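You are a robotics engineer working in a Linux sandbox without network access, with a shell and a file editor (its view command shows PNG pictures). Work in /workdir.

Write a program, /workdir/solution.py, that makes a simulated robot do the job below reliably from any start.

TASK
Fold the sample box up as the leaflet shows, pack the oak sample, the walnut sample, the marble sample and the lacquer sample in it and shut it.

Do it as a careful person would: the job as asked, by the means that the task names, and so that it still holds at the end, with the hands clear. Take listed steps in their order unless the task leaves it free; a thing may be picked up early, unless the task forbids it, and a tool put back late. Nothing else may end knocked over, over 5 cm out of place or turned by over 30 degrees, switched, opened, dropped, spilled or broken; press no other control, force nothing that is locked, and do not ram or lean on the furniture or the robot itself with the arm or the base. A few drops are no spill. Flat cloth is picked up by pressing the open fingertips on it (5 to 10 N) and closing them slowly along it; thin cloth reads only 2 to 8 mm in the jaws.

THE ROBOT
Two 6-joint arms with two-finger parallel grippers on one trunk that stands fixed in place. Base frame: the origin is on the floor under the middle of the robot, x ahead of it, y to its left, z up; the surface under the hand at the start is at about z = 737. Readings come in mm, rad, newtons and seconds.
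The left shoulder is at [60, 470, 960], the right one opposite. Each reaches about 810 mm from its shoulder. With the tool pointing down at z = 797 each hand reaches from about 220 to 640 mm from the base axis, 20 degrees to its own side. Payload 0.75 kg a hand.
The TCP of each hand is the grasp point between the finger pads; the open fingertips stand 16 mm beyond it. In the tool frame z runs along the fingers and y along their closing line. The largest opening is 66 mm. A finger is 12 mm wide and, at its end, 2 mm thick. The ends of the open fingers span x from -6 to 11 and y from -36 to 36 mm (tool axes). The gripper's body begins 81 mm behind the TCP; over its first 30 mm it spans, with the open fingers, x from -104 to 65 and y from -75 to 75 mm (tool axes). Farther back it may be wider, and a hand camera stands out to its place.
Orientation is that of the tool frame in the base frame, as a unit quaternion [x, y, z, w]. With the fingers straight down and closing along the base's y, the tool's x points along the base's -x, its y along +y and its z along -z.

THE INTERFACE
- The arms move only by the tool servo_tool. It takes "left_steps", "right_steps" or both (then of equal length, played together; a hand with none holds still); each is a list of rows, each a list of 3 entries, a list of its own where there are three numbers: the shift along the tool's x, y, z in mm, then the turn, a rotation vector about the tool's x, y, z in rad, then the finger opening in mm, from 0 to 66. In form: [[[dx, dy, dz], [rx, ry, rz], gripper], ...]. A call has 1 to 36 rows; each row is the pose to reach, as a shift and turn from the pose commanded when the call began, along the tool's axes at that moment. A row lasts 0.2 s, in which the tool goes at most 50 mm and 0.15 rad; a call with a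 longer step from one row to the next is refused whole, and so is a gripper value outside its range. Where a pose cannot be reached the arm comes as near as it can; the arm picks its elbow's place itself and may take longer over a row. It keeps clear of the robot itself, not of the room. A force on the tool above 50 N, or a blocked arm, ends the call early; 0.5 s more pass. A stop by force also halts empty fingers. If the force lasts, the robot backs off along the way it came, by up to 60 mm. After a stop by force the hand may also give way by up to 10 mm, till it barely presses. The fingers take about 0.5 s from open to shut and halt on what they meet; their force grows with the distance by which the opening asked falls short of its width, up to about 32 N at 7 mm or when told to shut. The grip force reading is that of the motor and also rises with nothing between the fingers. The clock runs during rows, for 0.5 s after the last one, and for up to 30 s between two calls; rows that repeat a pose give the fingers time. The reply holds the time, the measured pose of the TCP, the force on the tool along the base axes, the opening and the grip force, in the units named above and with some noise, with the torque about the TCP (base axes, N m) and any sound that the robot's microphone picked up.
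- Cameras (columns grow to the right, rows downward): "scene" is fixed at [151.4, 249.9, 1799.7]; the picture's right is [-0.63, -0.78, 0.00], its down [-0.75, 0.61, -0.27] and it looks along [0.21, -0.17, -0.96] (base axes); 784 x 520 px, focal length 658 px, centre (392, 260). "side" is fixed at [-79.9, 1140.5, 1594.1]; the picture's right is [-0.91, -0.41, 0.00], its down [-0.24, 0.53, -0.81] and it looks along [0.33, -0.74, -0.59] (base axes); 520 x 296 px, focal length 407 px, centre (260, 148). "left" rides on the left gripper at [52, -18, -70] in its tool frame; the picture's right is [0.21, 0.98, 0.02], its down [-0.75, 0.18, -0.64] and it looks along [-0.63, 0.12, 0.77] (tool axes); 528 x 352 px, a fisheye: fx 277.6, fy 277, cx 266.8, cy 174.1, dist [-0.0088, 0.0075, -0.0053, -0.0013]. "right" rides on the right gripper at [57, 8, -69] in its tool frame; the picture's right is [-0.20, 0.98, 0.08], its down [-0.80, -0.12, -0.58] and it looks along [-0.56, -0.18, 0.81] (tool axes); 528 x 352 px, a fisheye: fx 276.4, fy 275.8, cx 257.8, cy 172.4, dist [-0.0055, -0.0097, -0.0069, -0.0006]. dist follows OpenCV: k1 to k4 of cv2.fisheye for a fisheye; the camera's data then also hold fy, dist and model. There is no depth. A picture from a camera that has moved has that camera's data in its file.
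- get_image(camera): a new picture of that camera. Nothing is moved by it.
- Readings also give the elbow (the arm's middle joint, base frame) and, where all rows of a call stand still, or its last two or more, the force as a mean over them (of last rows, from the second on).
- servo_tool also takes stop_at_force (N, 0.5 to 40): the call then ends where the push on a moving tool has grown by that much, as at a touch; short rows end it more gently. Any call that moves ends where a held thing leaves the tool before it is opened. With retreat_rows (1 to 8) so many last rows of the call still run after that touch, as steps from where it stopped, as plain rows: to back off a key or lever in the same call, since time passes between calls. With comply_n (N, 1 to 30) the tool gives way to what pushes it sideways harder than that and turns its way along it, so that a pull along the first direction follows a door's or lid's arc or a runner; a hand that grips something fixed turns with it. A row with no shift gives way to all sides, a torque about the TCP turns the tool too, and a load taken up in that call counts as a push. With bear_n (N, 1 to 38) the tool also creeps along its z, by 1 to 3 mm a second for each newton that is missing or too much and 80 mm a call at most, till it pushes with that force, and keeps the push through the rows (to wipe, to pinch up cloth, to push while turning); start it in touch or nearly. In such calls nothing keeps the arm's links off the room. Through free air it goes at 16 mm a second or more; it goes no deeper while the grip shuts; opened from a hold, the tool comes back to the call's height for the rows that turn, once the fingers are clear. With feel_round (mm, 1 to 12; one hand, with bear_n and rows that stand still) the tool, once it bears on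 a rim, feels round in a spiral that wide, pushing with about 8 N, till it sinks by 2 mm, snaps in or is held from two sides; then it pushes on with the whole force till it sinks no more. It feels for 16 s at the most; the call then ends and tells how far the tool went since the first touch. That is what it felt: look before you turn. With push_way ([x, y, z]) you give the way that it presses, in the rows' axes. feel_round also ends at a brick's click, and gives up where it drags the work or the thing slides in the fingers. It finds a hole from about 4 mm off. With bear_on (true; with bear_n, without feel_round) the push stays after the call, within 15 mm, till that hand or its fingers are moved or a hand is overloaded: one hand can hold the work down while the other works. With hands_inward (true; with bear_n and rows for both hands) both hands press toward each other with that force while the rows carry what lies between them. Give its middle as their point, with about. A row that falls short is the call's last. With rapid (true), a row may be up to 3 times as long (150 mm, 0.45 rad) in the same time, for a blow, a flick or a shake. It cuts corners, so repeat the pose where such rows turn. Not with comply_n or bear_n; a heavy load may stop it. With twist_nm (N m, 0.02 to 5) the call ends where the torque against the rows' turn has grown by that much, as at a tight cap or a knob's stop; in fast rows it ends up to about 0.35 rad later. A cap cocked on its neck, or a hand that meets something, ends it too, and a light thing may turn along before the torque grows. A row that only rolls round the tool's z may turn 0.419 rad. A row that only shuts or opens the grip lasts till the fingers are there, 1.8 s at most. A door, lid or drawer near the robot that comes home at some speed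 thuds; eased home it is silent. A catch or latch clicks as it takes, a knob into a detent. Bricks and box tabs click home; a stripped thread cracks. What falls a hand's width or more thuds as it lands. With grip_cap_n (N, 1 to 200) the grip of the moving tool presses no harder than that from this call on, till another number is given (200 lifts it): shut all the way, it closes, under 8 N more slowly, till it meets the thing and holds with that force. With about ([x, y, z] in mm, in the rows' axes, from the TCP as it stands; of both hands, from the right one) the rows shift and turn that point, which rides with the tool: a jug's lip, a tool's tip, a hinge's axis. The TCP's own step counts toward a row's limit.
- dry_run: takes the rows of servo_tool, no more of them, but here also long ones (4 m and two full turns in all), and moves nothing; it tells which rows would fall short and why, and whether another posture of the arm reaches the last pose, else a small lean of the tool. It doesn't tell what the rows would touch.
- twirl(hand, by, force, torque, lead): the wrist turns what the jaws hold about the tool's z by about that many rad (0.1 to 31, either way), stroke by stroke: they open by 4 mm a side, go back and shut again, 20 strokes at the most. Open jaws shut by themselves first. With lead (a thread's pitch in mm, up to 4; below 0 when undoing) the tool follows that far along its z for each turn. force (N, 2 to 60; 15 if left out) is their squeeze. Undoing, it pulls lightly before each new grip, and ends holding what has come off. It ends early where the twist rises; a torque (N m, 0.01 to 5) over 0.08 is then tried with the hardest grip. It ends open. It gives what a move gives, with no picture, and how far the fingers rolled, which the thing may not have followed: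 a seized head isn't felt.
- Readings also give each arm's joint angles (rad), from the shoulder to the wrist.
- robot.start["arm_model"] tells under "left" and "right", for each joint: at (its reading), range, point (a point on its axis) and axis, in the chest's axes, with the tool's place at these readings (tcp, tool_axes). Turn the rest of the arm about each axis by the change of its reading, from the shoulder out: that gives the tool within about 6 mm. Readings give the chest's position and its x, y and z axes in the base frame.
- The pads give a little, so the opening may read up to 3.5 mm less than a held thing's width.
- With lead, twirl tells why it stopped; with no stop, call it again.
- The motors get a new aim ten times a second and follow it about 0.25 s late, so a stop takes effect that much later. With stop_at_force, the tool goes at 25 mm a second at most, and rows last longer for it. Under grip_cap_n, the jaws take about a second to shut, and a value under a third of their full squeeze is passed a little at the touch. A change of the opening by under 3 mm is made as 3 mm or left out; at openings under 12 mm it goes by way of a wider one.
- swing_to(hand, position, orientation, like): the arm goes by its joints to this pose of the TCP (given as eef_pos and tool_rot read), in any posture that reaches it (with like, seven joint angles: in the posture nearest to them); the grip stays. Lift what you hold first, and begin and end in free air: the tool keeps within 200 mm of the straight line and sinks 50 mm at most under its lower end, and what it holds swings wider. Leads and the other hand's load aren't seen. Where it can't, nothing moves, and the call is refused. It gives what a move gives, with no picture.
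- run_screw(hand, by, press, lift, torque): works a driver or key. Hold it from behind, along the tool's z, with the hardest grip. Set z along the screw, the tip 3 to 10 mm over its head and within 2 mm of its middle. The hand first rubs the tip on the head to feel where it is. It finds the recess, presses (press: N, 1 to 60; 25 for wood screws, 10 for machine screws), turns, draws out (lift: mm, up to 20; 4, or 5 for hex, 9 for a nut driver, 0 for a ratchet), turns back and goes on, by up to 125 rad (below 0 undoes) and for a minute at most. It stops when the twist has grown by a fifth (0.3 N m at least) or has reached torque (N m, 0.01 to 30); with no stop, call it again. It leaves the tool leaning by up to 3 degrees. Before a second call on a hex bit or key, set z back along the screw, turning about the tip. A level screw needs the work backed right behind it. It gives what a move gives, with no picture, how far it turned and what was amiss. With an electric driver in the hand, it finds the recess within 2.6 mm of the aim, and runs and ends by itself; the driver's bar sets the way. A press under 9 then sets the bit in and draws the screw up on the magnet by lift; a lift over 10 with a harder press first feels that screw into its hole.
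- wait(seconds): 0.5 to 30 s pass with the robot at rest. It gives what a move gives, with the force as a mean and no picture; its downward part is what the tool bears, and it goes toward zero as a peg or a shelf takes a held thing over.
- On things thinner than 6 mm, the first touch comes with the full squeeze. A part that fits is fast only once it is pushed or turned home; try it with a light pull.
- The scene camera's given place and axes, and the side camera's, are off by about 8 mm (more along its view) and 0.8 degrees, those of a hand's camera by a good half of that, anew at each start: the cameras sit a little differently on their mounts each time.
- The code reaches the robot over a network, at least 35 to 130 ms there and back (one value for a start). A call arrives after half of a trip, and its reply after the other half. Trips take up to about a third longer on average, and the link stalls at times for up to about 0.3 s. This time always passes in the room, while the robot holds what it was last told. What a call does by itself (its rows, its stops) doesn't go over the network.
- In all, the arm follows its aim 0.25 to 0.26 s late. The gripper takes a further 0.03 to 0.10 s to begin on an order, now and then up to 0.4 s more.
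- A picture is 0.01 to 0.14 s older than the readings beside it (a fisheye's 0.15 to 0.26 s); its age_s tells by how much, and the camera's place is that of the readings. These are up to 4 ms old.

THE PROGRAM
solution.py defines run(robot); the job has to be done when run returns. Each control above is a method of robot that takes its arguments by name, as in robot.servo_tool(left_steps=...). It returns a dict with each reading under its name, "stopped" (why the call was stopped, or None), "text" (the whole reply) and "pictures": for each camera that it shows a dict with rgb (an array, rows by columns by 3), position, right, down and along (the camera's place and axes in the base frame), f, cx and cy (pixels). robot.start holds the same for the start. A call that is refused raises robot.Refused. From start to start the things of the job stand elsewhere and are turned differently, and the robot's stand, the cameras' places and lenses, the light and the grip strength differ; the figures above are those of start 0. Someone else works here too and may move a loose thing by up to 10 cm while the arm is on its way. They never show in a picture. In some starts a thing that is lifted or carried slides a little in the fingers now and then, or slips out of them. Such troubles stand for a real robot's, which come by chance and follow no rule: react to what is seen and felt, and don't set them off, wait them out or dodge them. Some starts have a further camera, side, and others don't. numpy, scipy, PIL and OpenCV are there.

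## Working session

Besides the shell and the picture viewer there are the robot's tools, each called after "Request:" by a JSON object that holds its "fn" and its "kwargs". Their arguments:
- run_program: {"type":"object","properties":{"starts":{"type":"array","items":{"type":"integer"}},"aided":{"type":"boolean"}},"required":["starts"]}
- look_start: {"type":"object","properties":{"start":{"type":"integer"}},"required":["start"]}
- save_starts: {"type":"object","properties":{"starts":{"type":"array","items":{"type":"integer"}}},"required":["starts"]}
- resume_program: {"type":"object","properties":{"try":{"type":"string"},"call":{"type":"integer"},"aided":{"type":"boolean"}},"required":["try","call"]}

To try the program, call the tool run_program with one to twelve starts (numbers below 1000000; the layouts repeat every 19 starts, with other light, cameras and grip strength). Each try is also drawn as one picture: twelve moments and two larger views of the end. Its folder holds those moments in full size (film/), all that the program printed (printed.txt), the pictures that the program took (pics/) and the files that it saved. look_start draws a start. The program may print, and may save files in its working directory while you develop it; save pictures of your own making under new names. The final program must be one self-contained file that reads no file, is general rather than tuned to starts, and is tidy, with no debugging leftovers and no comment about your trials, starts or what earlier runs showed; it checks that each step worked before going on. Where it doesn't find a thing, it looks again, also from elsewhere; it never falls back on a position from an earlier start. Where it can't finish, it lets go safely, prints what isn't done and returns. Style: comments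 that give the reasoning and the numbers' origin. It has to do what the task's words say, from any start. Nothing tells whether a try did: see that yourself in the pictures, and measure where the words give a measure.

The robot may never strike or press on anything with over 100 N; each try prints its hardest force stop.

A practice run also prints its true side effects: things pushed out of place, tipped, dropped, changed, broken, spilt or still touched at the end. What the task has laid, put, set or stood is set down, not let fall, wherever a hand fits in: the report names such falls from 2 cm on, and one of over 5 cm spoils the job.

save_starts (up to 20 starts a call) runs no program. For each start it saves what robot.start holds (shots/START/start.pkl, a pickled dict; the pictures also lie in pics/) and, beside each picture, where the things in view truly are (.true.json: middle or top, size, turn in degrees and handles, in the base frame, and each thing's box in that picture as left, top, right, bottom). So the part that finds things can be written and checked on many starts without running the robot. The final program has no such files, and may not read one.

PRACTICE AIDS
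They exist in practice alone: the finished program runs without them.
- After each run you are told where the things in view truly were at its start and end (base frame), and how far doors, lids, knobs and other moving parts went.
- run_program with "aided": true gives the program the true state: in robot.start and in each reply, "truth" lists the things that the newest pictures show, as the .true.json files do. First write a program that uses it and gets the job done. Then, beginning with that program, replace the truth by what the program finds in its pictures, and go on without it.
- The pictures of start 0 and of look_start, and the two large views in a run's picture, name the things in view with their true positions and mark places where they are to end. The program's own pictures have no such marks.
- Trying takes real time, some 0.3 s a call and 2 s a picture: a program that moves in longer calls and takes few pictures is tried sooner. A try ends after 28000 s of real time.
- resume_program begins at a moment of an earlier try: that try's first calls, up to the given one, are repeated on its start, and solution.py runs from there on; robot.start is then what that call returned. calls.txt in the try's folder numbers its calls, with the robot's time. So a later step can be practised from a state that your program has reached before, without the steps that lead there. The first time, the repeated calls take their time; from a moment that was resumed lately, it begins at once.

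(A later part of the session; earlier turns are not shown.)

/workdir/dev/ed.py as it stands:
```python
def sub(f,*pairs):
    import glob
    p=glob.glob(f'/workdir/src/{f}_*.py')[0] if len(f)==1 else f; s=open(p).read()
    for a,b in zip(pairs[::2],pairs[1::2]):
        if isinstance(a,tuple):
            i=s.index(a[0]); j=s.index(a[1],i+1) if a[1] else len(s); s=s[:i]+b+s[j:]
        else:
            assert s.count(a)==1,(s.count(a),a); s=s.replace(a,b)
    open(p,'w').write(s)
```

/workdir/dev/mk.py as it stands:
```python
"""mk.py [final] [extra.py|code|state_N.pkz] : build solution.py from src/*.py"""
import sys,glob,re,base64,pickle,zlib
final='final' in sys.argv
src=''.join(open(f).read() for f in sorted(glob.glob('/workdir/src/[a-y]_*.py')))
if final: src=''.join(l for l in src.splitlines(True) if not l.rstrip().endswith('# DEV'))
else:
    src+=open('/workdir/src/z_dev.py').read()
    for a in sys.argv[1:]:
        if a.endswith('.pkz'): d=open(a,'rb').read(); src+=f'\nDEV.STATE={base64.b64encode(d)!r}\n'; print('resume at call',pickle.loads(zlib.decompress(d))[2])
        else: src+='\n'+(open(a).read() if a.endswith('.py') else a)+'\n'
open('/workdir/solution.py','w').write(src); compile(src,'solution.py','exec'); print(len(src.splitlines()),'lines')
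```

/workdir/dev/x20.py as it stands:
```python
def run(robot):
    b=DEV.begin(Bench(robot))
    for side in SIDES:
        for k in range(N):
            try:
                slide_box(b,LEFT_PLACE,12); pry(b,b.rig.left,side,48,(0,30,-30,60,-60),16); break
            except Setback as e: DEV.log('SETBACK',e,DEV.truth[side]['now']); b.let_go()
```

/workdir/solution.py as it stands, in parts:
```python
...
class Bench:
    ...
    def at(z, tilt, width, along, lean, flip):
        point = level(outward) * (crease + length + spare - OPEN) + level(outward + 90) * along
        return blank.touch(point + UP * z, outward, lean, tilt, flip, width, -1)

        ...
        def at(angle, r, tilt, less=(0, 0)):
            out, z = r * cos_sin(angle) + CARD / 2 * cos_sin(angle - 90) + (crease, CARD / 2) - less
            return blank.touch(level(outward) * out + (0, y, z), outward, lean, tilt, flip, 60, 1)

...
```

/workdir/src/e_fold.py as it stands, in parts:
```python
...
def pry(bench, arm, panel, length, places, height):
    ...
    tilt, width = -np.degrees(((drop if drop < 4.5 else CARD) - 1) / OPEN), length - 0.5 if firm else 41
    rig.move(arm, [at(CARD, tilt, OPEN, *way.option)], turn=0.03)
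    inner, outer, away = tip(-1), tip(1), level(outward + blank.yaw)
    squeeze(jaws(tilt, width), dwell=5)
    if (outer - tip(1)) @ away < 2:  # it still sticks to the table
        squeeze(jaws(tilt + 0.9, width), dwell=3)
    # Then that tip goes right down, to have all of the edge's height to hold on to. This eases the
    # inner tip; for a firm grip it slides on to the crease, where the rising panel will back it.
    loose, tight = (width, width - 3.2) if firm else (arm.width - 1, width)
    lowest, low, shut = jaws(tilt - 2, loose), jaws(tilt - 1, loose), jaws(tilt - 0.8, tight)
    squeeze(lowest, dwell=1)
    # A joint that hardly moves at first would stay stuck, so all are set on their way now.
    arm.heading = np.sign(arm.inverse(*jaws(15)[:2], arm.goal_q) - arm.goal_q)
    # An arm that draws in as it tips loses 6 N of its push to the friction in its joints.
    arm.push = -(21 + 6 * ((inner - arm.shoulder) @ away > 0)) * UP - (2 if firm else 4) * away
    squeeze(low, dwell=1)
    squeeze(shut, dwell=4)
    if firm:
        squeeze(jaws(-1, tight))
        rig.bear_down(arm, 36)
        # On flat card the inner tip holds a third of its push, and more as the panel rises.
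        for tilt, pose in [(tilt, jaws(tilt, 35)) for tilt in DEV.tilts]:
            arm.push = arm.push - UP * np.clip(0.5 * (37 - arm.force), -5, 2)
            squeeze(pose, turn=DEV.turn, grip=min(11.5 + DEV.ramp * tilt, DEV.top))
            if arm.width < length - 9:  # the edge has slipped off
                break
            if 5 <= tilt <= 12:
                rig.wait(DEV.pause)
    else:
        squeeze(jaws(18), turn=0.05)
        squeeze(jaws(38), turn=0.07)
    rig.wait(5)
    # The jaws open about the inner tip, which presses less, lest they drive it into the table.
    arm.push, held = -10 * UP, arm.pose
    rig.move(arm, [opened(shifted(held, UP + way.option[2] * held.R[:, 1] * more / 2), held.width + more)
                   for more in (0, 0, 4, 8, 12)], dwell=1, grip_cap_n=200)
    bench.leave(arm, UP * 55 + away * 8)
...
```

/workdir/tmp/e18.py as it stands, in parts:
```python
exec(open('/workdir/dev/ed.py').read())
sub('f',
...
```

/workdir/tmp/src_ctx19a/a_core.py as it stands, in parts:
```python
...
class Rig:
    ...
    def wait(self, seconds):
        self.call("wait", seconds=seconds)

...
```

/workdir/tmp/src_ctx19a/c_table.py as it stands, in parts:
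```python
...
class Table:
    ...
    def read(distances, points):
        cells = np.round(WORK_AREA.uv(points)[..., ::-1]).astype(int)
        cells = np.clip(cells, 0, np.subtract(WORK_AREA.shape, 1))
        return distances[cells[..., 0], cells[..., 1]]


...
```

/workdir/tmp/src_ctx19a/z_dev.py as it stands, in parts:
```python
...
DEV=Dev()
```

Request:
{"fn": "resume_program", "kwargs": {"try": "140_start4005", "call": 182, "aided": true}}

```text
start 4005: the program ran to its end; ended at 1195 s after 307 calls; force stops 0; side effects: none; picture: runs/149_start4005/film.png
truly, at the start (base frame, mm): sample box middle [472.0, 234.0, 736.0], turned 2.0 degrees; oak sample middle [567.0, -74.0, 744.0], turned 161.0 degrees; sample box inside top [472.0, 236.0, 737.0], turned 2.0 degrees; walnut sample middle [350.0, -78.0, 744.0], turned -57.0 degrees; marble sample middle [543.0, -199.0, 744.0], turned 155.0 degrees; lacquer sample middle [465.0, -111.0, 744.0], turned -110.0 degrees; sample box left front ear middle [362.0, 117.0, 736.0], turned to -0.0 degrees (shut 90.0, open 0.0); sample box left side middle [357.0, 229.0, 736.0], turned to 0.0 degrees (shut 90.0, open 0.0); sample box front wall middle [477.0, 123.0, 736.0], turned to -0.0 degrees (shut 90.0, open 0.0); sample box wall top middle [478.0, 96.0, 736.0], turned to -0.0 degrees (shut 90.0, open 0.0); sample box inner wall middle [479.0, 69.0, 736.0], turned to 0.0 degrees (shut 90.0, open 0.0); sample box left back ear middle [352.0, 339.0, 736.0], turned to 0.0 degrees (shut 90.0, open 0.0); sample box right front ear middle [592.0, 126.0, 736.0], turned to -0.0 degrees (shut 90.0, open 0.0); sample box back wall middle [468.0, 345.0, 736.0], turned to -0.0 degrees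 (shut 90.0, open 0.0); sample box right side middle [588.0, 239.0, 736.0], turned to 0.0 degrees (shut 90.0, open 0.0); sample box right back ear middle [583.0, 349.0, 736.0], turned to 0.0 degrees (shut 90.0, open 0.0)
truly, at the end (base frame, mm): sample box middle [390.0, 90.0, 736.0], turned 3.0 degrees; oak sample middle [593.0, -308.0, 744.0], turned 106.0 degrees; sample box inside top [390.0, 92.0, 738.0], turned 3.0 degrees; walnut sample middle [263.0, -260.0, 744.0], turned -45.0 degrees; marble sample middle [551.0, -218.0, 744.0], turned 116.0 degrees; lacquer sample middle [494.0, -298.0, 744.0], turned -67.0 degrees; sample box left lid wing middle [272.0, 303.0, 736.0], turned to 0.0 degrees (shut 90.0, open 0.0); sample box lid flap middle [371.0, 407.0, 736.0], turned to 0.0 degrees (shut 90.0, open 0.0); sample box lid middle [377.0, 306.0, 736.0], turned to -0.0 degrees (shut 90.0, open 0.0); sample box left back ear middle [268.0, 193.0, 736.0], turned to 0.6 degrees (shut 90.0, open 0.0); sample box right lid wing middle [483.0, 315.0, 736.0], turned to 0.1 degrees (shut 90.0, open 0.0); sample box back wall middle [384.0, 201.0, 736.0], turned to -0.0 degrees (shut 90.0, open 0.0); sample box right back ear middle [499.0, 207.0, 736.0], turned to 0.6 degrees (shut 90.0, open 0.0); sample box left side middle [275.0, 83.0, 736.0], turned to 0.0 degrees (shut 90.0, open 0.0); sample box inner wall middle [400.0, -75.0, 736.0], turned to 0.0 degrees (shut 90.0, open 0.0); sample box wall top middle [398.0, -48.0, 736.0], turned to -0.0 degrees (shut 90.0, open 0.0)
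truly, parts that move: sample box left front ear turns from 90 (shut) to 0 (open) degrees: -0 at the start, -0 to 0.2 on the way, 0 at the end; sample box left side turns from 90 (shut) to 0 (open) degrees: 0 at the start, 0 to 13 on the way, 0 at the end; sample box front wall turns from 90 (shut) to 0 (open) degrees: -0 at the start, -0 to 0.1 on the way, 0.1 at the end; sample box wall top turns from 90 (shut) to 0 (open) degrees: -0 at the start, -0.1 to -0 on the way, -0 at the end; sample box inner wall turns from 90 (shut) to 0 (open) degrees: 0 at the start, 0 to 0.1 on the way, 0 at the end; sample box left back ear turns from 90 (shut) to 0 (open) degrees: 0 at the start, 0 to 0.7 on the way, 0.6 at the end; sample box right front ear turns from 90 (shut) to 0 (open) degrees: -0 at the start, -0 to 0.1 on the way, 0.1 at the end; sample box back wall turns from 90 (shut) to 0 (open) degrees: -0 at the start, -0 to -0 on the way, -0 at the end
```

```bash
cd /workdir && grep  "tipped\|SETB\|drop\|!!\|look" runs/149*/log.txt | cut -c1-90
```

```text
#188   drop 7.7 lag 1,2,-1 push 0,0,-21 w65.5 F23 err -7,2,1,0 
#190   tipped -1.7 G6 lag 0,1,0 push 0,0,-21 w51.6 F20 err -5,3,1,0 
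#191   tipped -3.7 G0 lag -2,2,0 push 0,0,-21 w47.6 F12 err -5,3,1,0 
#192   tipped -2.7 G0 lag 0,1,0 push 2,0,-21 w47.6 F21 err -7,4,1,0 
#193   tipped -2.5 G6 lag 0,1,-1 push 2,0,-21 w46.5 F20 err -7,4,1,0 
#194   tipped -1.0 G6 lag 1,1,-1 push 2,0,-21 w46.5 F21 err -8,5,1,0 
#199   tipped -1.0 G9 lag 0,2,-1 push 2,0,-49 w46.4 F37 err -9,5,1,0 
#200   tipped 2.0 G13 lag 0,2,-1 push 2,0,-49 w46.1 F39 err -9,5,1,0 LS=4
#201   tipped 5.0 G12 lag 0,2,-1 push 2,0,-48 w46.1 F37 err -9,5,1,0 LS=7
#203   tipped 8.0 G16 lag 1,2,-1 push 2,0,-47 w45.9 F39 err -9,5,1,0 LS=9
#205   tipped 12.0 G18 lag 1,1,-1 push 2,0,-47 w45.2 F38 err -10,6,1,0 LS=13
#207 !! servo_tool stopped in row 1 (left hand): the held thing left the tool; the command
#208   tipped 16.0 G0 lag 3,1,-2 push 2,0,-48 w33.5 F41 err -9,5,1,0 LS=0
#216   look 0.99 [408.  73.] -4 err -1,-2,1,0 
#216 SETBACK the left side did not come up 0.0
#231   look 0.99 [402.  73.] 0 err -1,-2,1,0 
#235   drop 8.2 lag 0,1,0 push 0,0,-21 w65.7 F22 err -4,2,1,0 
#237   tipped -1.7 G6 lag 0,0,0 push 0,0,-21 w54.1 F19 err -4,3,1,0 
#238   tipped -3.7 G0 lag -2,1,0 push 0,0,-21 w49.1 F10 err -4,3,1,0 
#239   tipped -2.7 G0 lag 0,0,-1 push 2,0,-21 w49.0 F21 err -7,4,1,0 
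#240   tipped -2.5 G7 lag 2,0,-1 push 2,0,-21 w48.1 F18 err -8,4,1,0 
#241   tipped -1.0 G7 lag 1,0,-1 push 2,0,-21 w48.0 F22 err -9,4,1,0 
#246   tipped -1.0 G10 lag 0,1,-1 push 2,0,-49 w47.8 F42 err -9,5,1,0 
#247   tipped 2.0 G12 lag 0,1,-1 push 2,0,-47 w47.6 F37 err -9,5,1,0 LS=5
#248   tipped 5.0 G16 lag -1,1,-1 push 2,0,-47 w46.1 F39 err -9,5,1,0 LS=7
#250   tipped 8.0 G15 lag 0,1,-1 push 2,0,-46 w45.9 F38 err -10,5,1,0 LS=10
#252   tipped 12.0 G18 lag 1,1,-1 push 2,0,-47 w45.2 F40 err -11,6,1,0 LS=13
#254   tipped 16.0 G0 lag 4,1,-2 push 2,0,-48 w34.5 F38 err -10,5,1,1 LS=0
#261   look 0.99 [411.  65.] -1 err -2,-1,1,0 
#261 SETBACK the left side did not come up 0.0
#276   look 0.98 [405.  72.] 0 err -1,-2,1,-1 
#280   drop 7.7 lag 0,1,0 push 0,0,-21 w65.4 F23 err -4,3,1,0 
#282   tipped -1.7 G8 lag -1,0,0 push 0,0,-21 w55.0 F22 err -3,4,1,0 
#283   tipped -3.7 G0 lag -2,0,0 push 0,0,-21 w49.1 F13 err -4,4,1,0 
#284   tipped -2.7 G0 lag 0,0,-1 push 2,0,-21 w49.1 F20 err -6,5,1,0 
#285   tipped -2.5 G8 lag 0,0,-1 push 2,0,-21 w48.8 F21 err -6,5,1,0 
#286   tipped -1.0 G7 lag 1,0,-1 push 2,0,-21 w48.4 F22 err -7,5,1,0 
#291   tipped -1.0 G10 lag 0,0,0 push 2,0,-48 w48.4 F37 err -7,5,1,0 
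#292   tipped 2.0 G13 lag 0,0,-1 push 2,0,-48 w48.1 F37 err -7,5,1,0 LS=4
#293   tipped 5.0 G13 lag -1,0,0 push 2,0,-48 w47.1 F39 err -7,5,1,0 LS=7
#295   tipped 8.0 G16 lag 0,0,-1 push 2,0,-48 w45.8 F37 err -8,6,1,0 LS=10
#297   tipped 12.0 G19 lag 0,0,-1 push 2,0,-48 w45.2 F39 err -9,6,1,0 LS=13
#299   tipped 16.0 G0 lag 4,1,-3 push 2,0,-49 w33.1 F37 err -8,5,1,0 LS=0
#306   look 0.98 [412.  65.] -1 err -1,-2,1,-1 
#306 SETBACK the left side did not come up 0.0
#322   look 0.98 [403.  74.] 1 err -1,-3,1,0 
#326   drop 2.5 lag -3,2,0 push 0,0,-21 w66.0 F16 err -1,-3,1,0 
#328   tipped -1.3 G4 lag -1,2,0 push 0,0,-21 w54.9 F8 err 3,-3,1,0 
#329   tipped -3.3 G0 lag -1,2,0 push 0,0,-21 w47.8 F28 err 6,-3,1,0 
#330   tipped -2.3 G0 lag -2,2,0 push -2,0,-27 w48.0 F21 err 7,-4,1,0 
#331   tipped -2.1 G6 lag -2,2,0 push -2,0,-27 w46.8 F14 err 7,-4,1,1 
#332   tipped -1.0 G6 lag -3,2,0 push -2,0,-27 w46.7 F19 err 8,-4,1,1 
#337   tipped -1.0 G9 lag -3,2,0 push -2,0,-56 w46.5 F43 err 9,-4,1,0 
#338   tipped 2.0 G13 lag -3,2,0 push -2,0,-53 w46.4 F39 err 9,-4,1,0 RS=4
#339   tipped 5.0 G17 lag -3,3,0 push -2,0,-53 w46.1 F35 err 10,-4,1,0 RS=7
#341   tipped 8.0 G16 lag -5,3,-1 push -2,0,-53 w45.6 F40 err 11,-4,1,0 RS=8
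#343   tipped 12.0 G20 lag -6,4,-1 push -2,0,-52 w45.6 F39 err 12,-4,1,0 RS=12
#345 !! servo_tool stopped in row 1 (left hand): the held thing left the tool; the command
#346   tipped 16.0 G0 lag -9,3,-3 push -2,0,-53 w33.0 F42 err 8,-1,1,-1 RS=0
#354   look 0.99 [392.  75.] 2 err -2,-2,1,0 
#354 SETBACK the right side did not come up 0.0
#370   look 1.00 [406.  77.] 4 err -2,-2,0,-1 
#387   look 0.99 [406.  67.] 2 err -1,-2,0,-1 
#394   drop 2.5 lag -2,3,0 push 0,0,-21 w66.0 F15 err -1,-2,1,-1 
#396   tipped -1.3 G0 lag -3,3,0 push 0,0,-21 w49.9 F9 err 8,-2,1,0 
#397   tipped -3.3 G0 lag 0,2,0 push 0,0,-21 w46.8 F22 err 8,-2,1,0 
#398   tipped -2.3 G0 lag -2,2,0 push -2,0,-27 w46.8 F19 err 10,-3,1,0 
#399   tipped -2.1 G8 lag -2,2,0 push -2,0,-27 w46.1 F19 err 10,-3,1,0 
#400   tipped -1.0 G8 lag -2,2,0 push -2,0,-27 w46.0 F20 err 10,-3,1,0 
#405   tipped -1.0 G10 lag -3,3,0 push -2,0,-56 w45.9 F36 err 12,-3,1,-1 
#406   tipped 2.0 G13 lag -3,3,-1 push -2,0,-57 w45.8 F43 err 12,-3,1,-1 RS=3
#407   tipped 5.0 G13 lag -3,3,-1 push -2,0,-54 w45.8 F40 err 13,-3,1,-1 RS=6
#409   tipped 8.0 G16 lag -4,3,-1 push -2,0,-53 w45.6 F38 err 14,-3,1,-1 RS=9
#411 !! servo_tool stopped in row 1 (left hand): the held thing left the tool; the command
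#412   tipped 12.0 G0 lag -9,4,-2 push -2,0,-54 w34.2 F39 err 11,-1,1,-2 RS=0
#420   look 1.00 [392.  68.] 4 err -2,-1,1,0 
#420 SETBACK the right side did not come up 0.0
#437   look 1.00 [410.  77.] 5 err -1,-2,1,0 
#452   look 1.00 [406.  85.] 2 err -1,-2,1,-1 
#460   drop 2.7 lag -3,2,0 push 0,0,-21 w65.9 F16 err -1,-2,1,-1 
#462   tipped -1.5 G2 lag -1,3,0 push 0,0,-21 w51.0 F8 err 5,-2,1,-1 
#463   tipped -3.5 G0 lag -2,1,0 push 0,0,-21 w47.1 F26 err 6,-2,1,-1 
#464   tipped -2.5 G0 lag -3,2,0 push -2,0,-27 w47.8 F18 err 8,-3,1,-1 
#465   tipped -2.3 G5 lag -4,2,0 push -2,0,-27 w46.4 F12 err 8,-3,1,-1 
#466   tipped -1.0 G6 lag -4,2,0 push -2,0,-27 w46.4 F19 err 9,-4,1,-1 
#471   tipped -1.0 G9 lag -3,2,-1 push -2,0,-60 w46.1 F43 err 11,-5,1,-1 
#472   tipped 2.0 G13 lag -4,2,-1 push -2,0,-57 w45.9 F40 err 11,-5,1,-1 RS=3
#473   tipped 5.0 G13 lag -5,2,-1 push -2,0,-56 w45.8 F39 err 12,-5,1,-1 RS=6
#475   tipped 8.0 G16 lag -6,3,-1 push -2,0,-55 w45.8 F38 err 13,-5,1,-1 RS=9
#477   tipped 12.0 G19 lag -6,3,-1 push -2,0,-55 w45.5 F38 err 14,-6,1,-1 RS=13
#479 !! servo_tool stopped in row 6 (left hand): the held thing left the tool; the command
#480   tipped 16.0 G0 lag -10,4,-3 push -2,0,-54 w34.1 F37 err 13,-6,1,-1 RS=0
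#488   look 1.00 [389.  89.] 3 err -1,-1,1,0 
#488 SETBACK the right side did not come up 0.0
```

```bash
cd /workdir && grep -n "LEFT_PLACE\|RIGHT_PLACE\|inset\|^CARD\|CARD =" src/[a-f]*.py; grep -n "^def \|^class \|    def " src/d_bench.py; sed -n '/^Place\|^# Where/,/^def /p' src/d_bench.py | head -40
```

```text
src/b_vision.py:134:CARD = 3.0  # thickness; the creases lie halfway through it
src/f_pack.py:7:# frame that have to be `inset` mm within the table's edge: where fingers press and samples lie.
src/f_pack.py:9:Place = namedtuple("Place", "x y yaw borne clear inset", defaults=[8])
src/f_pack.py:10:LEFT_PLACE = Place(404, 76, 0, mirrored([(40, -60), (95, 0), (95, 60), (10, 200)]), mirrored([(160, -70), (160, 70)]))
src/f_pack.py:11:RIGHT_PLACE = Place(392, -35, 0, mirrored([(10, -140), (60, -60), (60, 87), (10, 300)]),
src/f_pack.py:112:                (table.inside, borne, wanted.inset), (table.from_stand, RIM, 25), (table.from_stand, clear, 50))):
src/f_pack.py:244:        clear_samples(bench, [wanted, RIGHT_PLACE])
9:def view_pose(arm, eye, target, roll):
17:class Bench:
20:    def __init__(self, robot):
32:    def things(self):
35:    def picture(self, arm=None):
46:    def view_from(self, arm, eye, target, roll=0):
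48:        def make(nearer, higher, turn):
59:    def survey(self, stations):
89:    def touch_card(self, arm):
91:        def make(y, lean, flip):
107:    def expect(self, angles):
113:    def look(self, arm, y, z=20, spread=80, height=240, overview=False):
143:    def look_again(self):
148:    def rest(self, arm):
153:        def make(y, z):
161:    def reach(self, way, offset):
168:    def skim(self, arm, poses):
191:    def drag(self, arm, poses):
212:    def leave(self, arm, offset):
216:    def release(self):
221:    def alone(self, purpose, ways):
231:    def holds(self, arm, spots):
233:        def make(spot, closing, lean, flip, width):
243:    def held(self, purpose, ways, spots, look_at):
254:        def in_place(hold):
258:        def room(way, hold):
275:    def withdraw(self, arm):
284:    def let_go(self):
299:def on_card(*ys, x=0):
```

```bash
cd /workdir && sed -n '/^def slide_box/,/^def [a-z_]*(/p' src/d_bench.py; for d in runs/13[3-8]_*; do [ -f $d/log.txt ] && awk -v d=$d '/===== 2/{s="L"} /===== 3/{s="R"} /===== 4/{s=""} s&&/drop/{printf "%s%s ",s,$3} s&&/did not come/{printf "x "} END{print d}' $d/log.txt; done
```

```text
runs/133_start2000
runs/134_start2000
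runs/135_start2000
L3.4 R2.7 runs/136_start2010
L2.6 x L2.6 R2.8 x R3.0 runs/136_start2011
L2.9 R3.1 runs/136_start2012
L2.7 R3.1 runs/136_start2013
L8.1 R2.1 runs/136_start2014
L2.8 R3.7 runs/136_start2015
L7.9 R3.1 runs/136_start2016
L2.6 x L3.0 R3.5 runs/136_start2019
L2.7 R2.8 runs/136_start2024
L2.9 x L3.0 R3.1 runs/136_start2026
L3.0 R3.2 runs/138_start2000
L7.6 x L3.2 R2.8 runs/138_start2007
L2.7 x L2.8 R3.3 runs/138_start3007
L2.6 x L2.7 R3.4 runs/138_start3012
L3.3 R2.8 runs/138_start3014
```

```bash
cd /workdir && sed -n 1,14p src/f_pack.py; sed -n 92,275p src/f_pack.py
```

```text
# ---------------------------------------------------------------- making room and packing

# Where the box is worked on: first well within the left hand's reach, then within the
# right's (about 590 mm from a shoulder at this height). `borne` are the points of the box
# frame that have to be `inset` mm within the table's edge: where fingers press and samples lie.
# `clear` outlines where fingers go low beside the blank: at the sides, then in front.
Place = namedtuple("Place", "x y yaw borne clear inset", defaults=[8])
LEFT_PLACE = Place(404, 76, 0, mirrored([(40, -60), (95, 0), (95, 60), (10, 200)]), mirrored([(160, -70), (160, 70)]))
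RIGHT_PLACE = Place(392, -35, 0, mirrored([(10, -140), (60, -60), (60, 87), (10, 300)]),
                    mirrored([(30, -300), (45, -180)]))
# The middle of the blank's area, and the area's mean distance from there.
DRAG_MIDDLE, DRAG_RADIUS = vec(0, 68, 0), 160

def sight_sample(bench, name):
    """See exactly where a sample lies now: it may have been moved, and from afar raised card can pass for it."""
    for place in likely_places(bench, name):
        for roll in (0, 60, -60):  # the fingers and the hand's shadow fall elsewhere each time
            if respot(bench, name, view_over(bench, place, 230, roll), place) < np.inf:
                return
    raise Setback(f"the {name} sample was not found")


def working_place(bench, wanted):
    """The blank as near to a wanted place as the table and the leaflet's stand allow."""
    table, z = bench.table, bench.blank.place[2]
    borne, clear = (np.pad(points, [(0, 0), (0, 1)]) for points in (wanted.borne, wanted.clear))
    changes = sorted(product(range(-16, 81, 8), range(-24, 161, 8), range(-12, 45, 4)),
                     key=lambda change: norm(vec(*change) * [1.3 if change[0] > 0 else 3, 1, 2.5]))
    for change in changes:
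        x, y, yaw = np.add(wanted[:3], change)
        blank = Blank((x, y, z), yaw)
        if all(table.read(distances, blank.to_base(points)).min() >= least for distances, points, least in (
                (table.inside, borne, wanted.inset), (table.from_stand, RIM, 25), (table.from_stand, clear, 50))):
            return blank
    raise GiveUp("the table has no room for the blank within reach of both hands")


def pushes(bench, goal):
    """Pushes on the blank's edge, those that bring it nearest to `goal` first.

    A thing that drags on the table goes along the push and turns by the push's moment
    about its middle. If it is also pressed where it is pushed, it goes without turning,
    and the push may slant much more. Each push is a rim point's index, whether it
    presses, and the blank's places on its way.
    """
    blank, table = bench.blank, bench.table
    rim, outward, _ = blank.rim()
    outline, samples = blank.to_box(rim[::3]), sample_balls(bench.samples.values())
    beside = table.read(beside_card(blank), rim + 14 * outward)
    raised = rim[:, 2] > blank.place[2] + CARD
    from_raised = cdist((rim + 7 * outward)[:, :2], rim[raised, :2]).min(axis=1, initial=np.inf)
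    straight = norm(sum(np.roll(outward, k, axis=0) for k in (-1, 0, 1))) > 2.9

    def room(place):
        points = place.to_base(outline)
        return min(table.read(table.from_stand, points).min(), gap(np.pad(points, [(0, 0), (0, 1)]), samples),
                   table.read(table.inside, place.to_base(DRAG_MIDDLE)) - 70)

    def astray(place):
        # The edge toward the robot is the hardest to get at, so x counts most.
        off = (goal.to_base(DRAG_MIDDLE) - place.to_base(DRAG_MIDDLE)) * [2.5, 1, 0]
        return np.hypot(norm(off), np.radians(wrap(goal.yaw - place.yaw)) * DRAG_RADIUS)

    def finger_room(place, index):
        tip = place.to_base(RIM[index] + 8 * RIM_NORMAL[index])
        return min(table.read(table.inside, tip) - 8, tip[0] - PLATFORM_X - 30)

    found, least_room = [], min(room(blank), 6)
    for index in np.flatnonzero(straight & (beside > 9) & (from_raised > 22))[::2]:
        for pressed, slant in [*product([False], (0, 14, -14)), *product([True], range(-60, 61, 15))]:
            motion = -rot_z(slant) @ RIM_NORMAL[index]
            if not pressed:
                motion = motion + np.cross(RIM[index] - DRAG_MIDDLE, motion) * UP / DRAG_RADIUS
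            places, step = [blank], motion / norm(motion) * np.clip(astray(blank) / 9, 3, 15)
            while len(places) < 11 and finger_room(blank, index) > 0:
                place = places[-1].slid(step * [1, 1, 0], np.degrees(step[2] / DRAG_RADIUS), DRAG_MIDDLE)
                if astray(place) > astray(places[-1]) or finger_room(place, index) < 0 or room(place) < least_room:
                    break
                places.append(place)
            gain = astray(blank) - astray(places[-1])
            if gain > 2:
                found.append((gain * (1 - abs(slant) / 300), index, pressed, places))
    return [entry[1:] for entry in sorted(found, key=lambda entry: -entry[0])]


def push_blank(bench, goal, jammed):
    """Push the blank toward `goal` with a finger's pad; tells whether any useful push was within reach.

    Pressing alone would not do: the fingers may grip card no better than the table does.
    `jammed` collects the points of the rim where a push got stuck.
    """
    rig = bench.rig
    for index, pressed, places in pushes(bench, goal):
        if any(norm(RIM[index] - point) < 40 for point in jammed):
            continue

        def make(lean, flip):
            def at(place, off, z):
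                edge, outward = RIM[index] * [1, 1, 0] + UP * z, RIM_NORMAL[index]
                if pressed:  # one tip on the card carries the other 1 mm over the table
                    on_top = edge + outward * (off - 22) + UP * CARD
                    return place.touch(on_top, bearing(outward), lean, -5, flip, 22, -1)
                return place.touch(edge + outward * off, bearing(outward), lean, -8, flip, OPEN, 1)

            return [at(places[0], 7, 10), at(places[0], 7, 0), *[at(place, 3 * pressed, 0) for place in places]]

        ways = [way for arm in rig.arms for way in rig.ways(
            arm, make, product((0, 15, -15, 30, -30, 42, -42), FLIPS), lambda lean, flip: 0.3 * abs(lean),
            bench.things() - [0, 0, 0, 8]) if not arm.digs_in(way.q, way.poses[3].p - way.poses[2].p)]
        if ways:
            way = bench.alone("push the blank", ways)
            bench.reach(way, UP * 60)
            (bench.drag if pressed else bench.skim)(way.arm, way.poses[1:])
            DEV.state(bench, f"pushed {pressed} {RIM[index][:2].round()} to {places[-1].place[:2].round()} {places[-1].yaw:.0f}", way.arm)  # DEV
            misses = [norm(pose.p - way.arm.pose.p) for pose in way.poses[2:]]
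            reached = places[np.argmin(misses)]
            if misses[-1] > 10:
                jammed.append(RIM[index])
                DEV.log("JAMMED", misses[-1])  # DEV
            bench.blank.place, bench.blank.yaw = reached.place, reached.yaw
            bench.leave(way.arm, UP * 70)
            bench.look(way.arm, 70)
            return True
    return False


def haul_box(bench, goal):
    """Draw the box to `goal` by a side wall; tells whether one stood within reach."""
    blank, rig = bench.blank, bench.rig

    def make(side, y, lean, flip):
        outward = PANELS[side].outward
        return [place.folded(blank.angle).pinch(side, 126 * cos_sin(outward) + (0, y), outward, lean, flip, 30)
                for place in (blank, goal)]

    options = list(product([side for side in SIDES if blank.angle[side] > 65], (0, 40, -40), LEANS, FLIPS))
    ways = [way for arm in rig.arms for way in rig.ways(
        arm, make, options, lambda side, y, lean, flip: 0.05 * abs(y) + 0.3 * abs(lean), bench.things() - [0, 0, 0, 8])]
    if ways:
        way = bench.alone("draw the box along", ways)
        arm, (start, end) = way.arm, [opened(pose, 0) for pose in way.poses]
        bench.reach(way, UP * 45)
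        rig.move(arm, [start], dwell=3, touching=True, grip_cap_n=200)
        # Lifted a little, the wall cannot press the floor on the table.
        rig.move(arm, [shifted(start, 3 * UP), shifted(end, 3 * UP), end], step=8, turn=0.05, touching=True)
        DEV.state(bench, "pushed by haul", arm)  # DEV
        rig.move(arm, way.poses[1:], dwell=3, touching=True)
        blank.place, blank.yaw = goal.place, goal.yaw
        bench.leave(arm, UP * 45)
        bench.look(arm, 70)
    return bool(ways)


def slide_box(bench, wanted, leeway):
    """Bring the box to a working place, unless it is within `leeway` mm of it."""
    blank, goal, jammed = bench.blank, working_place(bench, wanted), []

    def astray():
        return max(norm(goal.place - blank.place), 3 * abs(wrap(goal.yaw - blank.yaw)))

    for count in range(10):
        if astray() < (8 + count if count else leeway):
            break
        DEV.log("goal", goal.place, goal.yaw)  # DEV
        clear_samples(bench, [wanted, RIGHT_PLACE])
        if not (haul_box(bench, goal) or push_blank(bench, goal, jammed)):
            break
    if astray() > 30:
        raise Setback("the blank does not get to its place")


def clear_samples(bench, stops):
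    """Put aside the samples that lie where the blank will pass or the hands will work."""
    grid, places = WORK_AREA, [working_place(bench, stop) for stop in stops]
    rims = [place.folded(bench.blank.angle).rim()[0] for place in [bench.blank, *places]]
    swept = sum(filled(grid.uv(rim), grid.shape) for ends in zip(rims, rims[1:]) for rim in np.linspace(*ends, 12))
    for stop, place in zip(stops, places):
        cv2.fillConvexPoly(swept, grid.uv(place.to_base([(x, y, 0) for x, y in stop.clear])).astype(np.int32), 1)
    free = distance_map(swept)

    def in_the_way(name):
        # At first each gets a wide berth; later it is moved only if it lies well in the blank's way.
        return Table.read(free, sample_balls([bench.samples[name]])).min() < (1 if name in bench.put_aside else 26)

    for name in sorted(bench.samples, key=lambda name: bench.samples[name].p[1]):
        if in_the_way(name):
            sight_sample(bench, name)
        if in_the_way(name):
            # The raised lid will be in the left hand's way, so the right hand's places go first.
            bring(bench, name, lambda: (spare_places(bench, name, free, [bench.rig.right])
                                        or spare_places(bench, name, free, [bench.rig.left])))
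        bench.put_aside.add(name)


def spare_places(bench, name, free, arms):
    """Places for a sample that all `arms` reach, the handiest first; `free` maps the room there is."""
```

```bash
cd /workdir && sed -n '/^class Table/,/^def /p' src/c_table.py | head -120; python3 - <<'E'
import glob,pickle,zlib,numpy as np
src=open('solution.py').read(); G={}; exec(src,G)
seen={}
for d in sorted(glob.glob('runs/1[2-4]*_start*/state_2.pkz')):
    s=int(d.split('start')[1].split('/')[0])
    if s%19 in seen: continue
    try: st,i,n,tr=pickle.loads(zlib.decompress(open(d,'rb').read())); b=G['thaw'](st,{})
    except Exception as e: continue
    seen[s%19]=1
    t=b.table; xs=np.arange(150,400,2.5)
    def edge(y):
        v=t.at(t.inside,np.c_[xs,np.full_like(xs,y)]) if hasattr(t,'at') else None
        return xs[np.argmax(v>0)]
    print(s%19,s,b.blank.place[:2].round(),round(b.blank.yaw),[edge(y) for y in(-100,0,76,150,300)])
E
```

```text
class Table:
    """Where the table's top is, and what stands on it besides the blank and the samples."""

    def __init__(self, views, blank):
        grid = WORK_AREA
        self.z = blank.place[2]
        things = merged(well_exposed(views), grid, [self.z])
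        covered = ndimage.binary_dilation(filled(grid.uv(blank.rim()[0]), grid.shape))
        bare = ndimage.binary_opening(things < -0.3, iterations=2)
        bare &= largest_part(bare | ndimage.binary_dilation(covered, iterations=2))
        top = np.zeros(grid.shape, np.uint8)
        cv2.fillConvexPoly(top, cv2.convexHull(np.argwhere(bare | covered)[:, ::-1].astype(np.int32)), 1)
        # Distance from the table's edge, negative beyond it.
        self.inside = distance_map(1 - top) - distance_map(top)
        # Whatever is wider than two samples is the leaflet's stand.
        stand = ndimage.binary_closing(things > 0.3, iterations=1) & (top > 0) & ~covered
        stand &= ndimage.binary_dilation(ndimage.binary_erosion(stand, iterations=10),
                                         np.ones((3, 3)), iterations=14)
        stand = ndimage.binary_fill_holes(stand)
        stand[-1, -1] = True  # so that distances exist even without a stand
        self.from_stand = distance_map(stand)
        self.obstacles = stand_balls(stand, self.z)

    def bare(self, blank):
        """Points of the top that neither the blank nor the stand cover."""
        covered = filled(WORK_AREA.uv(blank.rim()[0]), WORK_AREA.shape)
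        return WORK_AREA.at_height(self.z)[(self.inside > 5) & (self.from_stand > 10) & (covered == 0)][None]

    @staticmethod
    def read(distances, points):
        cells = np.round(WORK_AREA.uv(points)[..., ::-1]).astype(int)
        cells = np.clip(cells, 0, np.subtract(WORK_AREA.shape, 1))
        return distances[cells[..., 0], cells[..., 1]]


# `yaw` is the bearing of a sample's short sides, along which the jaws close on it.
Sample = namedtuple("Sample", "p yaw size colour score")
SAMPLE_SIZE = vec(47, 60, 18)
SAMPLE_AREA = Grid((150, -540), (780, 700), 3)
# Red and blue against green, and lightness against the table, as logarithms; these
# are means over pictures in various light. The order is the one of the task.
SAMPLE_COLOURS = {"oak": vec(0.13, -0.32, 0.3), "walnut": vec(0.25, -0.26, -0.3),
                  "marble": vec(0, -0.03, 0.52), "lacquer": vec(-0.27, -0.16, 0.03)}


def sample_points(sample, offsets):Traceback (most recent call last):
  File "<stdin>", line 14, in <module>
  File "<stdin>", line 13, in edge
TypeError: '>' not supported between instances of 'NoneType' and 'int'
```

```bash
cd /workdir && python3 - <<'E'
import glob,pickle,zlib,numpy as np
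src=open('solution.py').read(); G={}; exec(src,G)
seen={}
for d in sorted(glob.glob('runs/1[0-4]*_start*/state_2.pkz'))[::-1]:
    s=int(d.split('start')[1].split('/')[0])
    if s%19 in seen: continue
    try: st,i,n,tr=pickle.loads(zlib.decompress(open(d,'rb').read())); b=G['thaw'](st,{})
    except Exception as e: continue
    t=b.table; xs=np.arange(150,400,2.)
    def edge(y): return int(xs[np.argmax(t.read(t.inside,np.c_[xs,np.full_like(xs,y),0*xs])>0)])
    seen[s%19]=(s,b.blank.place[:2].round(),round(b.blank.yaw),[edge(y) for y in(-100,0,76,150,300)])
for k in sorted(seen): print(k,*seen[k])
E
```

```text
0 4009 [407.  73.] 3 [278, 284, 284, 284, 288]
1 2015 [405.  80.] -3 [194, 198, 208, 214, 224]
2 2016 [403.  78.] 0 [238, 248, 254, 258, 274]
3 79 [405.  66.] -2 [208, 208, 208, 208, 208]
4 80 [405.  74.] 1 [234, 238, 238, 238, 244]
5 3007 [402.  65.] 5 [354, 274, 214, 158, 150]
6 82 [405.  76.] 1 [188, 178, 174, 168, 158]
7 64 [409.  78.] 3 [224, 214, 208, 204, 188]
8 65 [392.  60.] 3 [174, 168, 168, 174, 188]
9 85 [413.  74.] -3 [228, 234, 238, 244, 268]
10 3012 [412.  60.] 14 [294, 204, 164, 150, 150]
11 68 [404.  77.] 2 [204, 194, 194, 188, 178]
12 3014 [404.  71.] 4 [150, 314, 234, 158, 150]
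13 89 [407.  74.] 2 [248, 258, 268, 278, 294]
14 71 [403.  74.] 0 [214, 204, 194, 188, 174]
15 4005 [401.  78.] -3 [238, 248, 258, 268, 284]
16 2011 [403.  74.] -1 [184, 188, 188, 194, 204]
17 2012 [408.  68.] 2 [224, 214, 208, 198, 184]
18 2013 [403.  78.] 1 [174, 174, 174, 178, 184]
```

```bash
cd /workdir && python3 - <<'E'
exec(open('/workdir/dev/ed.py').read())
sub('e','''    loose, tight = (width, width - 3.2) if firm else (arm.width - 1, width)
''','''    tilt, loose, tight = (tilt - DEV.more, width, width - 3.2) if firm else (tilt, arm.width - 1, width)
''','''            if 5 <= tilt <= 12:
                rig.wait(DEV.pause)
''','')
E
python3 dev/mk.py runs/140_start4005/state_2.pkz dev/x20.py "N=3;DEV.tilts=(-1,2,5,8,12,22,32,42);DEV.turn=0.015;DEV.ramp=0.75;DEV.top=21;DEV.more=1.05"
```

```text
resume at call 182
2764 lines
```

Request:
{"fn": "resume_program", "kwargs": {"try": "140_start4005", "call": 182, "aided": true}}

```text
start 4005: the program ran to its end; ended at 722 s after 209 calls; force stops 0; side effects: none; picture: runs/150_start4005/film.png
truly, at the start (base frame, mm): sample box middle [472.0, 234.0, 736.0], turned 2.0 degrees; oak sample middle [567.0, -74.0, 744.0], turned 161.0 degrees; sample box inside top [472.0, 236.0, 737.0], turned 2.0 degrees; walnut sample middle [350.0, -78.0, 744.0], turned -57.0 degrees; marble sample middle [543.0, -199.0, 744.0], turned 155.0 degrees; lacquer sample middle [465.0, -111.0, 744.0], turned -110.0 degrees; sample box left front ear middle [362.0, 117.0, 736.0], turned to -0.0 degrees (shut 90.0, open 0.0); sample box left side middle [357.0, 229.0, 736.0], turned to 0.0 degrees (shut 90.0, open 0.0); sample box front wall middle [477.0, 123.0, 736.0], turned to -0.0 degrees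 (shut 90.0, open 0.0); sample box wall top middle [478.0, 96.0, 736.0], turned to -0.0 degrees (shut 90.0, open 0.0); sample box inner wall middle [479.0, 69.0, 736.0], turned to 0.0 degrees (shut 90.0, open 0.0); sample box left back ear middle [352.0, 339.0, 736.0], turned to 0.0 degrees (shut 90.0, open 0.0); sample box right front ear middle [592.0, 126.0, 736.0], turned to -0.0 degrees (shut 90.0, open 0.0); sample box back wall middle [468.0, 345.0, 736.0], turned to -0.0 degrees (shut 90.0, open 0.0); sample box right side middle [588.0, 239.0, 736.0], turned to 0.0 degrees (shut 90.0, open 0.0); sample box right back ear middle [583.0, 349.0, 736.0], turned to 0.0 degrees (shut 90.0, open 0.0)
truly, at the end (base frame, mm): sample box middle [384.0, 79.0, 736.0], turned 2.0 degrees; oak sample middle [593.0, -308.0, 744.0], turned 106.0 degrees; sample box inside top [384.0, 80.0, 738.0], turned 2.0 degrees; walnut sample middle [263.0, -260.0, 744.0], turned -45.0 degrees; marble sample middle [551.0, -218.0, 744.0], turned 116.0 degrees; lacquer sample middle [494.0, -298.0, 744.0], turned -67.0 degrees; sample box lid flap middle [373.0, 396.0, 736.0], turned to 0.0 degrees (shut 90.0, open 0.0); sample box left lid wing middle [271.0, 294.0, 736.0], turned to 0.0 degrees (shut 90.0, open 0.0); sample box lid middle [377.0, 295.0, 736.0], turned to 0.0 degrees (shut 90.0, open 0.0); sample box left back ear middle [265.0, 185.0, 736.0], turned to 0.3 degrees (shut 90.0, open 0.0); sample box right lid wing middle [482.0, 301.0, 736.0], turned to 0.0 degrees (shut 90.0, open 0.0); sample box back wall middle [380.0, 189.0, 736.0], turned to -0.0 degrees (shut 90.0, open 0.0); sample box right back ear middle [496.0, 193.0, 736.0], turned to 0.9 degrees (shut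 90.0, open 0.0); sample box inner wall middle [390.0, -86.0, 736.0], turned to 0.1 degrees (shut 90.0, open 0.0); sample box left side middle [268.0, 75.0, 736.0], turned to 0.1 degrees (shut 90.0, open 0.0); sample box wall top middle [389.0, -60.0, 736.0], turned to -0.1 degrees (shut 90.0, open 0.0)
truly, parts that move: sample box left front ear turns from 90 (shut) to 0 (open) degrees: -0 at the start, -0 to 0.1 on the way, 0.1 at the end; sample box left side turns from 90 (shut) to 0 (open) degrees: 0 at the start, 0 to 13.6 on the way, 0.1 at the end; sample box front wall turns from 90 (shut) to 0 (open) degrees: -0 at the start, -0 to 0.1 on the way, 0 at the end; sample box wall top turns from 90 (shut) to 0 (open) degrees: -0 at the start, -0.1 to -0 on the way, -0.1 at the end; sample box inner wall turns from 90 (shut) to 0 (open) degrees: 0 at the start, 0 to 0.1 on the way, 0.1 at the end; sample box left back ear turns from 90 (shut) to 0 (open) degrees: 0 at the start, 0 to 0.3 on the way, 0.3 at the end; sample box right front ear turns from 90 (shut) to 0 (open) degrees: -0 at the start, -0 to -0 on the way, 0 at the end; sample box back wall turns from 90 (shut) to 0 (open) degrees: -0 at the start, -0 to 0.1 on the way, -0 at the end
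```

```bash
cd /workdir && grep  "tipped\|SETB\|drop\|!!\|look" runs/150*/log.txt | cut -c1-90
```

```text
#186   drop 7.4 lag 0,0,-1 push 0,0,-21 w65.5 F22 err -8,3,1,0 
#188   tipped -1.7 G8 lag 0,-1,0 push 0,0,-21 w50.1 F23 err -6,3,1,0 
#189   tipped -4.8 G0 lag -2,0,1 push 0,0,-21 w47.5 F13 err -6,3,1,0 
#190   tipped -3.8 G1 lag -2,0,0 push 2,0,-21 w47.8 F24 err -6,3,1,0 
#191   tipped -3.6 G5 lag -2,0,0 push 2,0,-21 w46.3 F24 err -6,3,1,0 
#192   tipped -1.0 G4 lag 1,-1,-1 push 2,0,-21 w46.1 F20 err -7,4,1,0 
#197   tipped -1.0 G9 lag 0,0,-1 push 2,0,-49 w46.0 F36 err -7,4,1,0 
#198   tipped 2.0 G13 lag 0,0,-1 push 2,0,-50 w45.9 F38 err -7,4,1,0 LS=4
#199   tipped 5.0 G16 lag 0,0,-1 push 2,0,-49 w45.8 F39 err -7,4,1,0 LS=8
#200   tipped 8.0 G16 lag 0,-1,0 push 2,0,-48 w45.8 F39 err -7,4,1,0 LS=10
#201   tipped 12.0 G19 lag 0,-1,0 push 2,0,-47 w45.2 F39 err -8,4,1,0 LS=13
#202   tipped 22.0 G0 lag 4,0,-3 push 2,0,-46 w33.1 F36 err -6,5,1,0 LS=0
#209   look 0.99 [407.  71.] -4 err -1,-2,1,0 
#209 SETBACK the left side did not come up 0.0
#223   look 0.98 [402.  74.] -1 err -1,-2,1,0 
#227   drop 7.8 lag 0,0,-1 push 0,0,-21 w65.5 F23 err -5,4,1,0 
#229   tipped -1.7 G8 lag -1,0,-1 push 0,0,-21 w54.1 F22 err -3,4,1,0 
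#230   tipped -4.8 G0 lag -2,-1,1 push 0,0,-21 w47.2 F9 err -5,4,1,0 
#231   tipped -3.8 G1 lag -2,-1,0 push 2,0,-21 w47.5 F25 err -5,4,1,0 
#232   tipped -3.6 G5 lag -2,-1,0 push 2,0,-21 w46.0 F25 err -5,4,1,0 
#233   tipped -1.0 G4 lag 2,-1,-1 push 2,0,-21 w45.8 F18 err -7,4,1,0 
#238   tipped -1.0 G10 lag 0,0,-1 push 2,0,-48 w45.8 F37 err -7,4,1,0 
#239   tipped 2.0 G13 lag 0,0,-1 push 2,0,-48 w45.6 F37 err -7,4,1,0 LS=4
#240   tipped 5.0 G13 lag 0,-1,-1 push 2,0,-48 w45.5 F38 err -7,4,1,0 LS=7
#241   tipped 8.0 G16 lag 0,0,-1 push 2,0,-48 w45.4 F40 err -7,4,1,0 LS=10
#242   tipped 12.0 G19 lag 1,-1,-1 push 2,0,-46 w45.2 F39 err -8,4,1,0 LS=13
#243   tipped 22.0 G0 lag 4,-1,-2 push 2,0,-45 w33.0 F37 err -7,4,1,0 LS=0
#250   look 0.97 [409.  66.] -2 err -1,-1,1,0 
#250 SETBACK the left side did not come up 0.0
#255   drop 2.7 lag 1,0,0 push 0,0,-21 w65.7 F23 err -3,1,1,-1 
#257   tipped -1.5 G7 lag -1,0,-1 push 0,0,-21 w57.2 F21 err -1,2,1,-1 
#258   tipped -4.5 G1 lag -3,0,1 push 0,0,-21 w47.5 F14 err -4,1,1,-1 
#259   tipped -3.5 G1 lag -2,0,0 push 2,0,-21 w47.8 F26 err -4,2,1,-1 
#260   tipped -3.3 G6 lag -2,-1,0 push 2,0,-21 w46.5 F24 err -4,2,1,-1 
#261   tipped -1.0 G10 lag 1,0,-1 push 2,0,-21 w46.3 F20 err -5,2,1,-1 
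#266   tipped -1.0 G9 lag 1,0,-1 push 2,0,-51 w46.1 F36 err -5,3,1,-1 
#267   tipped 2.0 G13 lag 1,0,-1 push 2,0,-51 w46.1 F37 err -5,2,1,0 LS=4
#268   tipped 5.0 G16 lag 1,0,-1 push 2,0,-51 w46.0 F38 err -5,3,1,0 LS=7
#269   tipped 8.0 G16 lag 1,0,-1 push 2,0,-51 w45.9 F38 err -5,3,1,0 LS=10
#270   tipped 12.0 G19 lag 1,-1,0 push 2,0,-50 w45.5 F40 err -5,3,1,0 LS=14
#271 !! servo_tool stopped in row 6 (left hand): the held thing left the tool; the command
#272   tipped 22.0 G0 lag 5,-1,-2 push 2,0,-49 w33.3 F40 err -4,2,1,0 LS=0
#280   look 0.98 [411.  63.] -2 err -2,-1,1,0 
#280 SETBACK the left side did not come up 0.1
#296   look 0.98 [402.  71.] -1 err -1,-2,1,-1 
#300   drop 2.6 lag -1,2,0 push 0,0,-21 w65.7 F18 err -1,-2,1,-1 
#302   tipped -1.4 G5 lag -1,2,0 push 0,0,-21 w50.2 F14 err 6,-3,1,0 
#303   tipped -4.4 G0 lag 0,2,1 push 0,0,-21 w46.8 F28 err 8,-4,1,0 
#304   tipped -3.4 G0 lag -1,2,0 push -2,0,-27 w47.7 F19 err 8,-4,1,0 
#305   tipped -3.2 G2 lag -1,2,0 push -2,0,-27 w45.2 F19 err 9,-4,1,0 
#306   tipped -1.0 G2 lag -3,2,0 push -2,0,-27 w45.2 F19 err 10,-4,1,0 
#311   tipped -1.0 G9 lag -1,2,0 push -2,0,-53 w44.9 F40 err 13,-4,1,0 
#312   tipped 2.0 G11 lag -3,3,0 push -2,0,-51 w44.2 F38 err 14,-5,1,0 
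#313   tipped 5.0 G0 lag -6,2,-1 push -2,0,-51 w34.8 F37 err 13,-5,1,0 
#320   look 0.99 [386.  74.] -1 err -2,-2,1,0 
#320 SETBACK the right side did not come up 0.0
#337   look 0.99 [402.  76.] 1 err -1,-2,0,0 
#343   drop 2.8 lag -3,1,0 push 0,0,-21 w65.9 F17 err -1,-2,1,0 
#345   tipped -1.6 G6 lag 0,2,0 push 0,0,-21 w60.8 F18 err -1,-2,1,-1 
#346   tipped -4.6 G0 lag 3,2,2 push 0,0,-21 w47.6 F22 err 1,-2,1,-1 
#347   tipped -3.6 G2 lag 2,2,1 push -2,0,-27 w48.4 F24 err 2,-3,1,-1 
#348   tipped -3.4 G5 lag 1,2,1 push -2,0,-27 w45.8 F21 err 4,-3,1,-1 
#349   tipped -1.0 G5 lag -3,1,-1 push -2,0,-27 w45.8 F20 err 5,-3,1,-1 
#354   tipped -1.0 G9 lag -3,1,0 push -2,0,-55 w45.2 F41 err 5,-3,1,-1 
#355   tipped 2.0 G12 lag -3,2,0 push -2,0,-53 w45.1 F38 err 6,-3,1,-1 RS=3
#356   tipped 5.0 G16 lag -4,2,0 push -2,0,-52 w44.9 F38 err 6,-3,1,-1 RS=6
#357 !! servo_tool stopped in row 1 (left hand): the held thing left the tool; the command
#358   tipped 8.0 G0 lag -7,3,-2 push -2,0,-52 w34.7 F40 err 4,-3,1,-1 RS=0
#366   look 1.00 [393.  79.] 1 err -2,-1,1,0 
#366 SETBACK the right side did not come up 0.0
#371   drop 2.9 lag -2,3,0 push 0,0,-21 w66.0 F16 err -2,-1,1,0 
#373   tipped -1.7 G1 lag -2,2,0 push 0,0,-21 w47.8 F8 err 7,0,1,0 
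#374   tipped -4.7 G0 lag -1,2,1 push 0,0,-21 w46.5 F30 err 8,-1,1,0 
#375   tipped -3.7 G0 lag -1,2,0 push -2,0,-27 w47.2 F17 err 8,-1,1,0 
#376   tipped -3.5 G1 lag 0,2,0 push -2,0,-27 w44.5 F14 err 8,-1,1,0 
#377   tipped -1.0 G0 lag -2,2,0 push -2,0,-27 w44.1 F19 err 8,-1,1,0 
#382   tipped -1.0 G9 lag -2,2,0 push -2,0,-58 w43.6 F37 err 9,-1,1,-1 
#383   tipped 2.0 G0 lag -5,2,-1 push -2,0,-58 w35.0 F41 err 8,-1,1,-1 
#390   look 0.95 [383.  77.] 2 err -1,-2,1,0 
#390 SETBACK the right side did not come up -0.0
```

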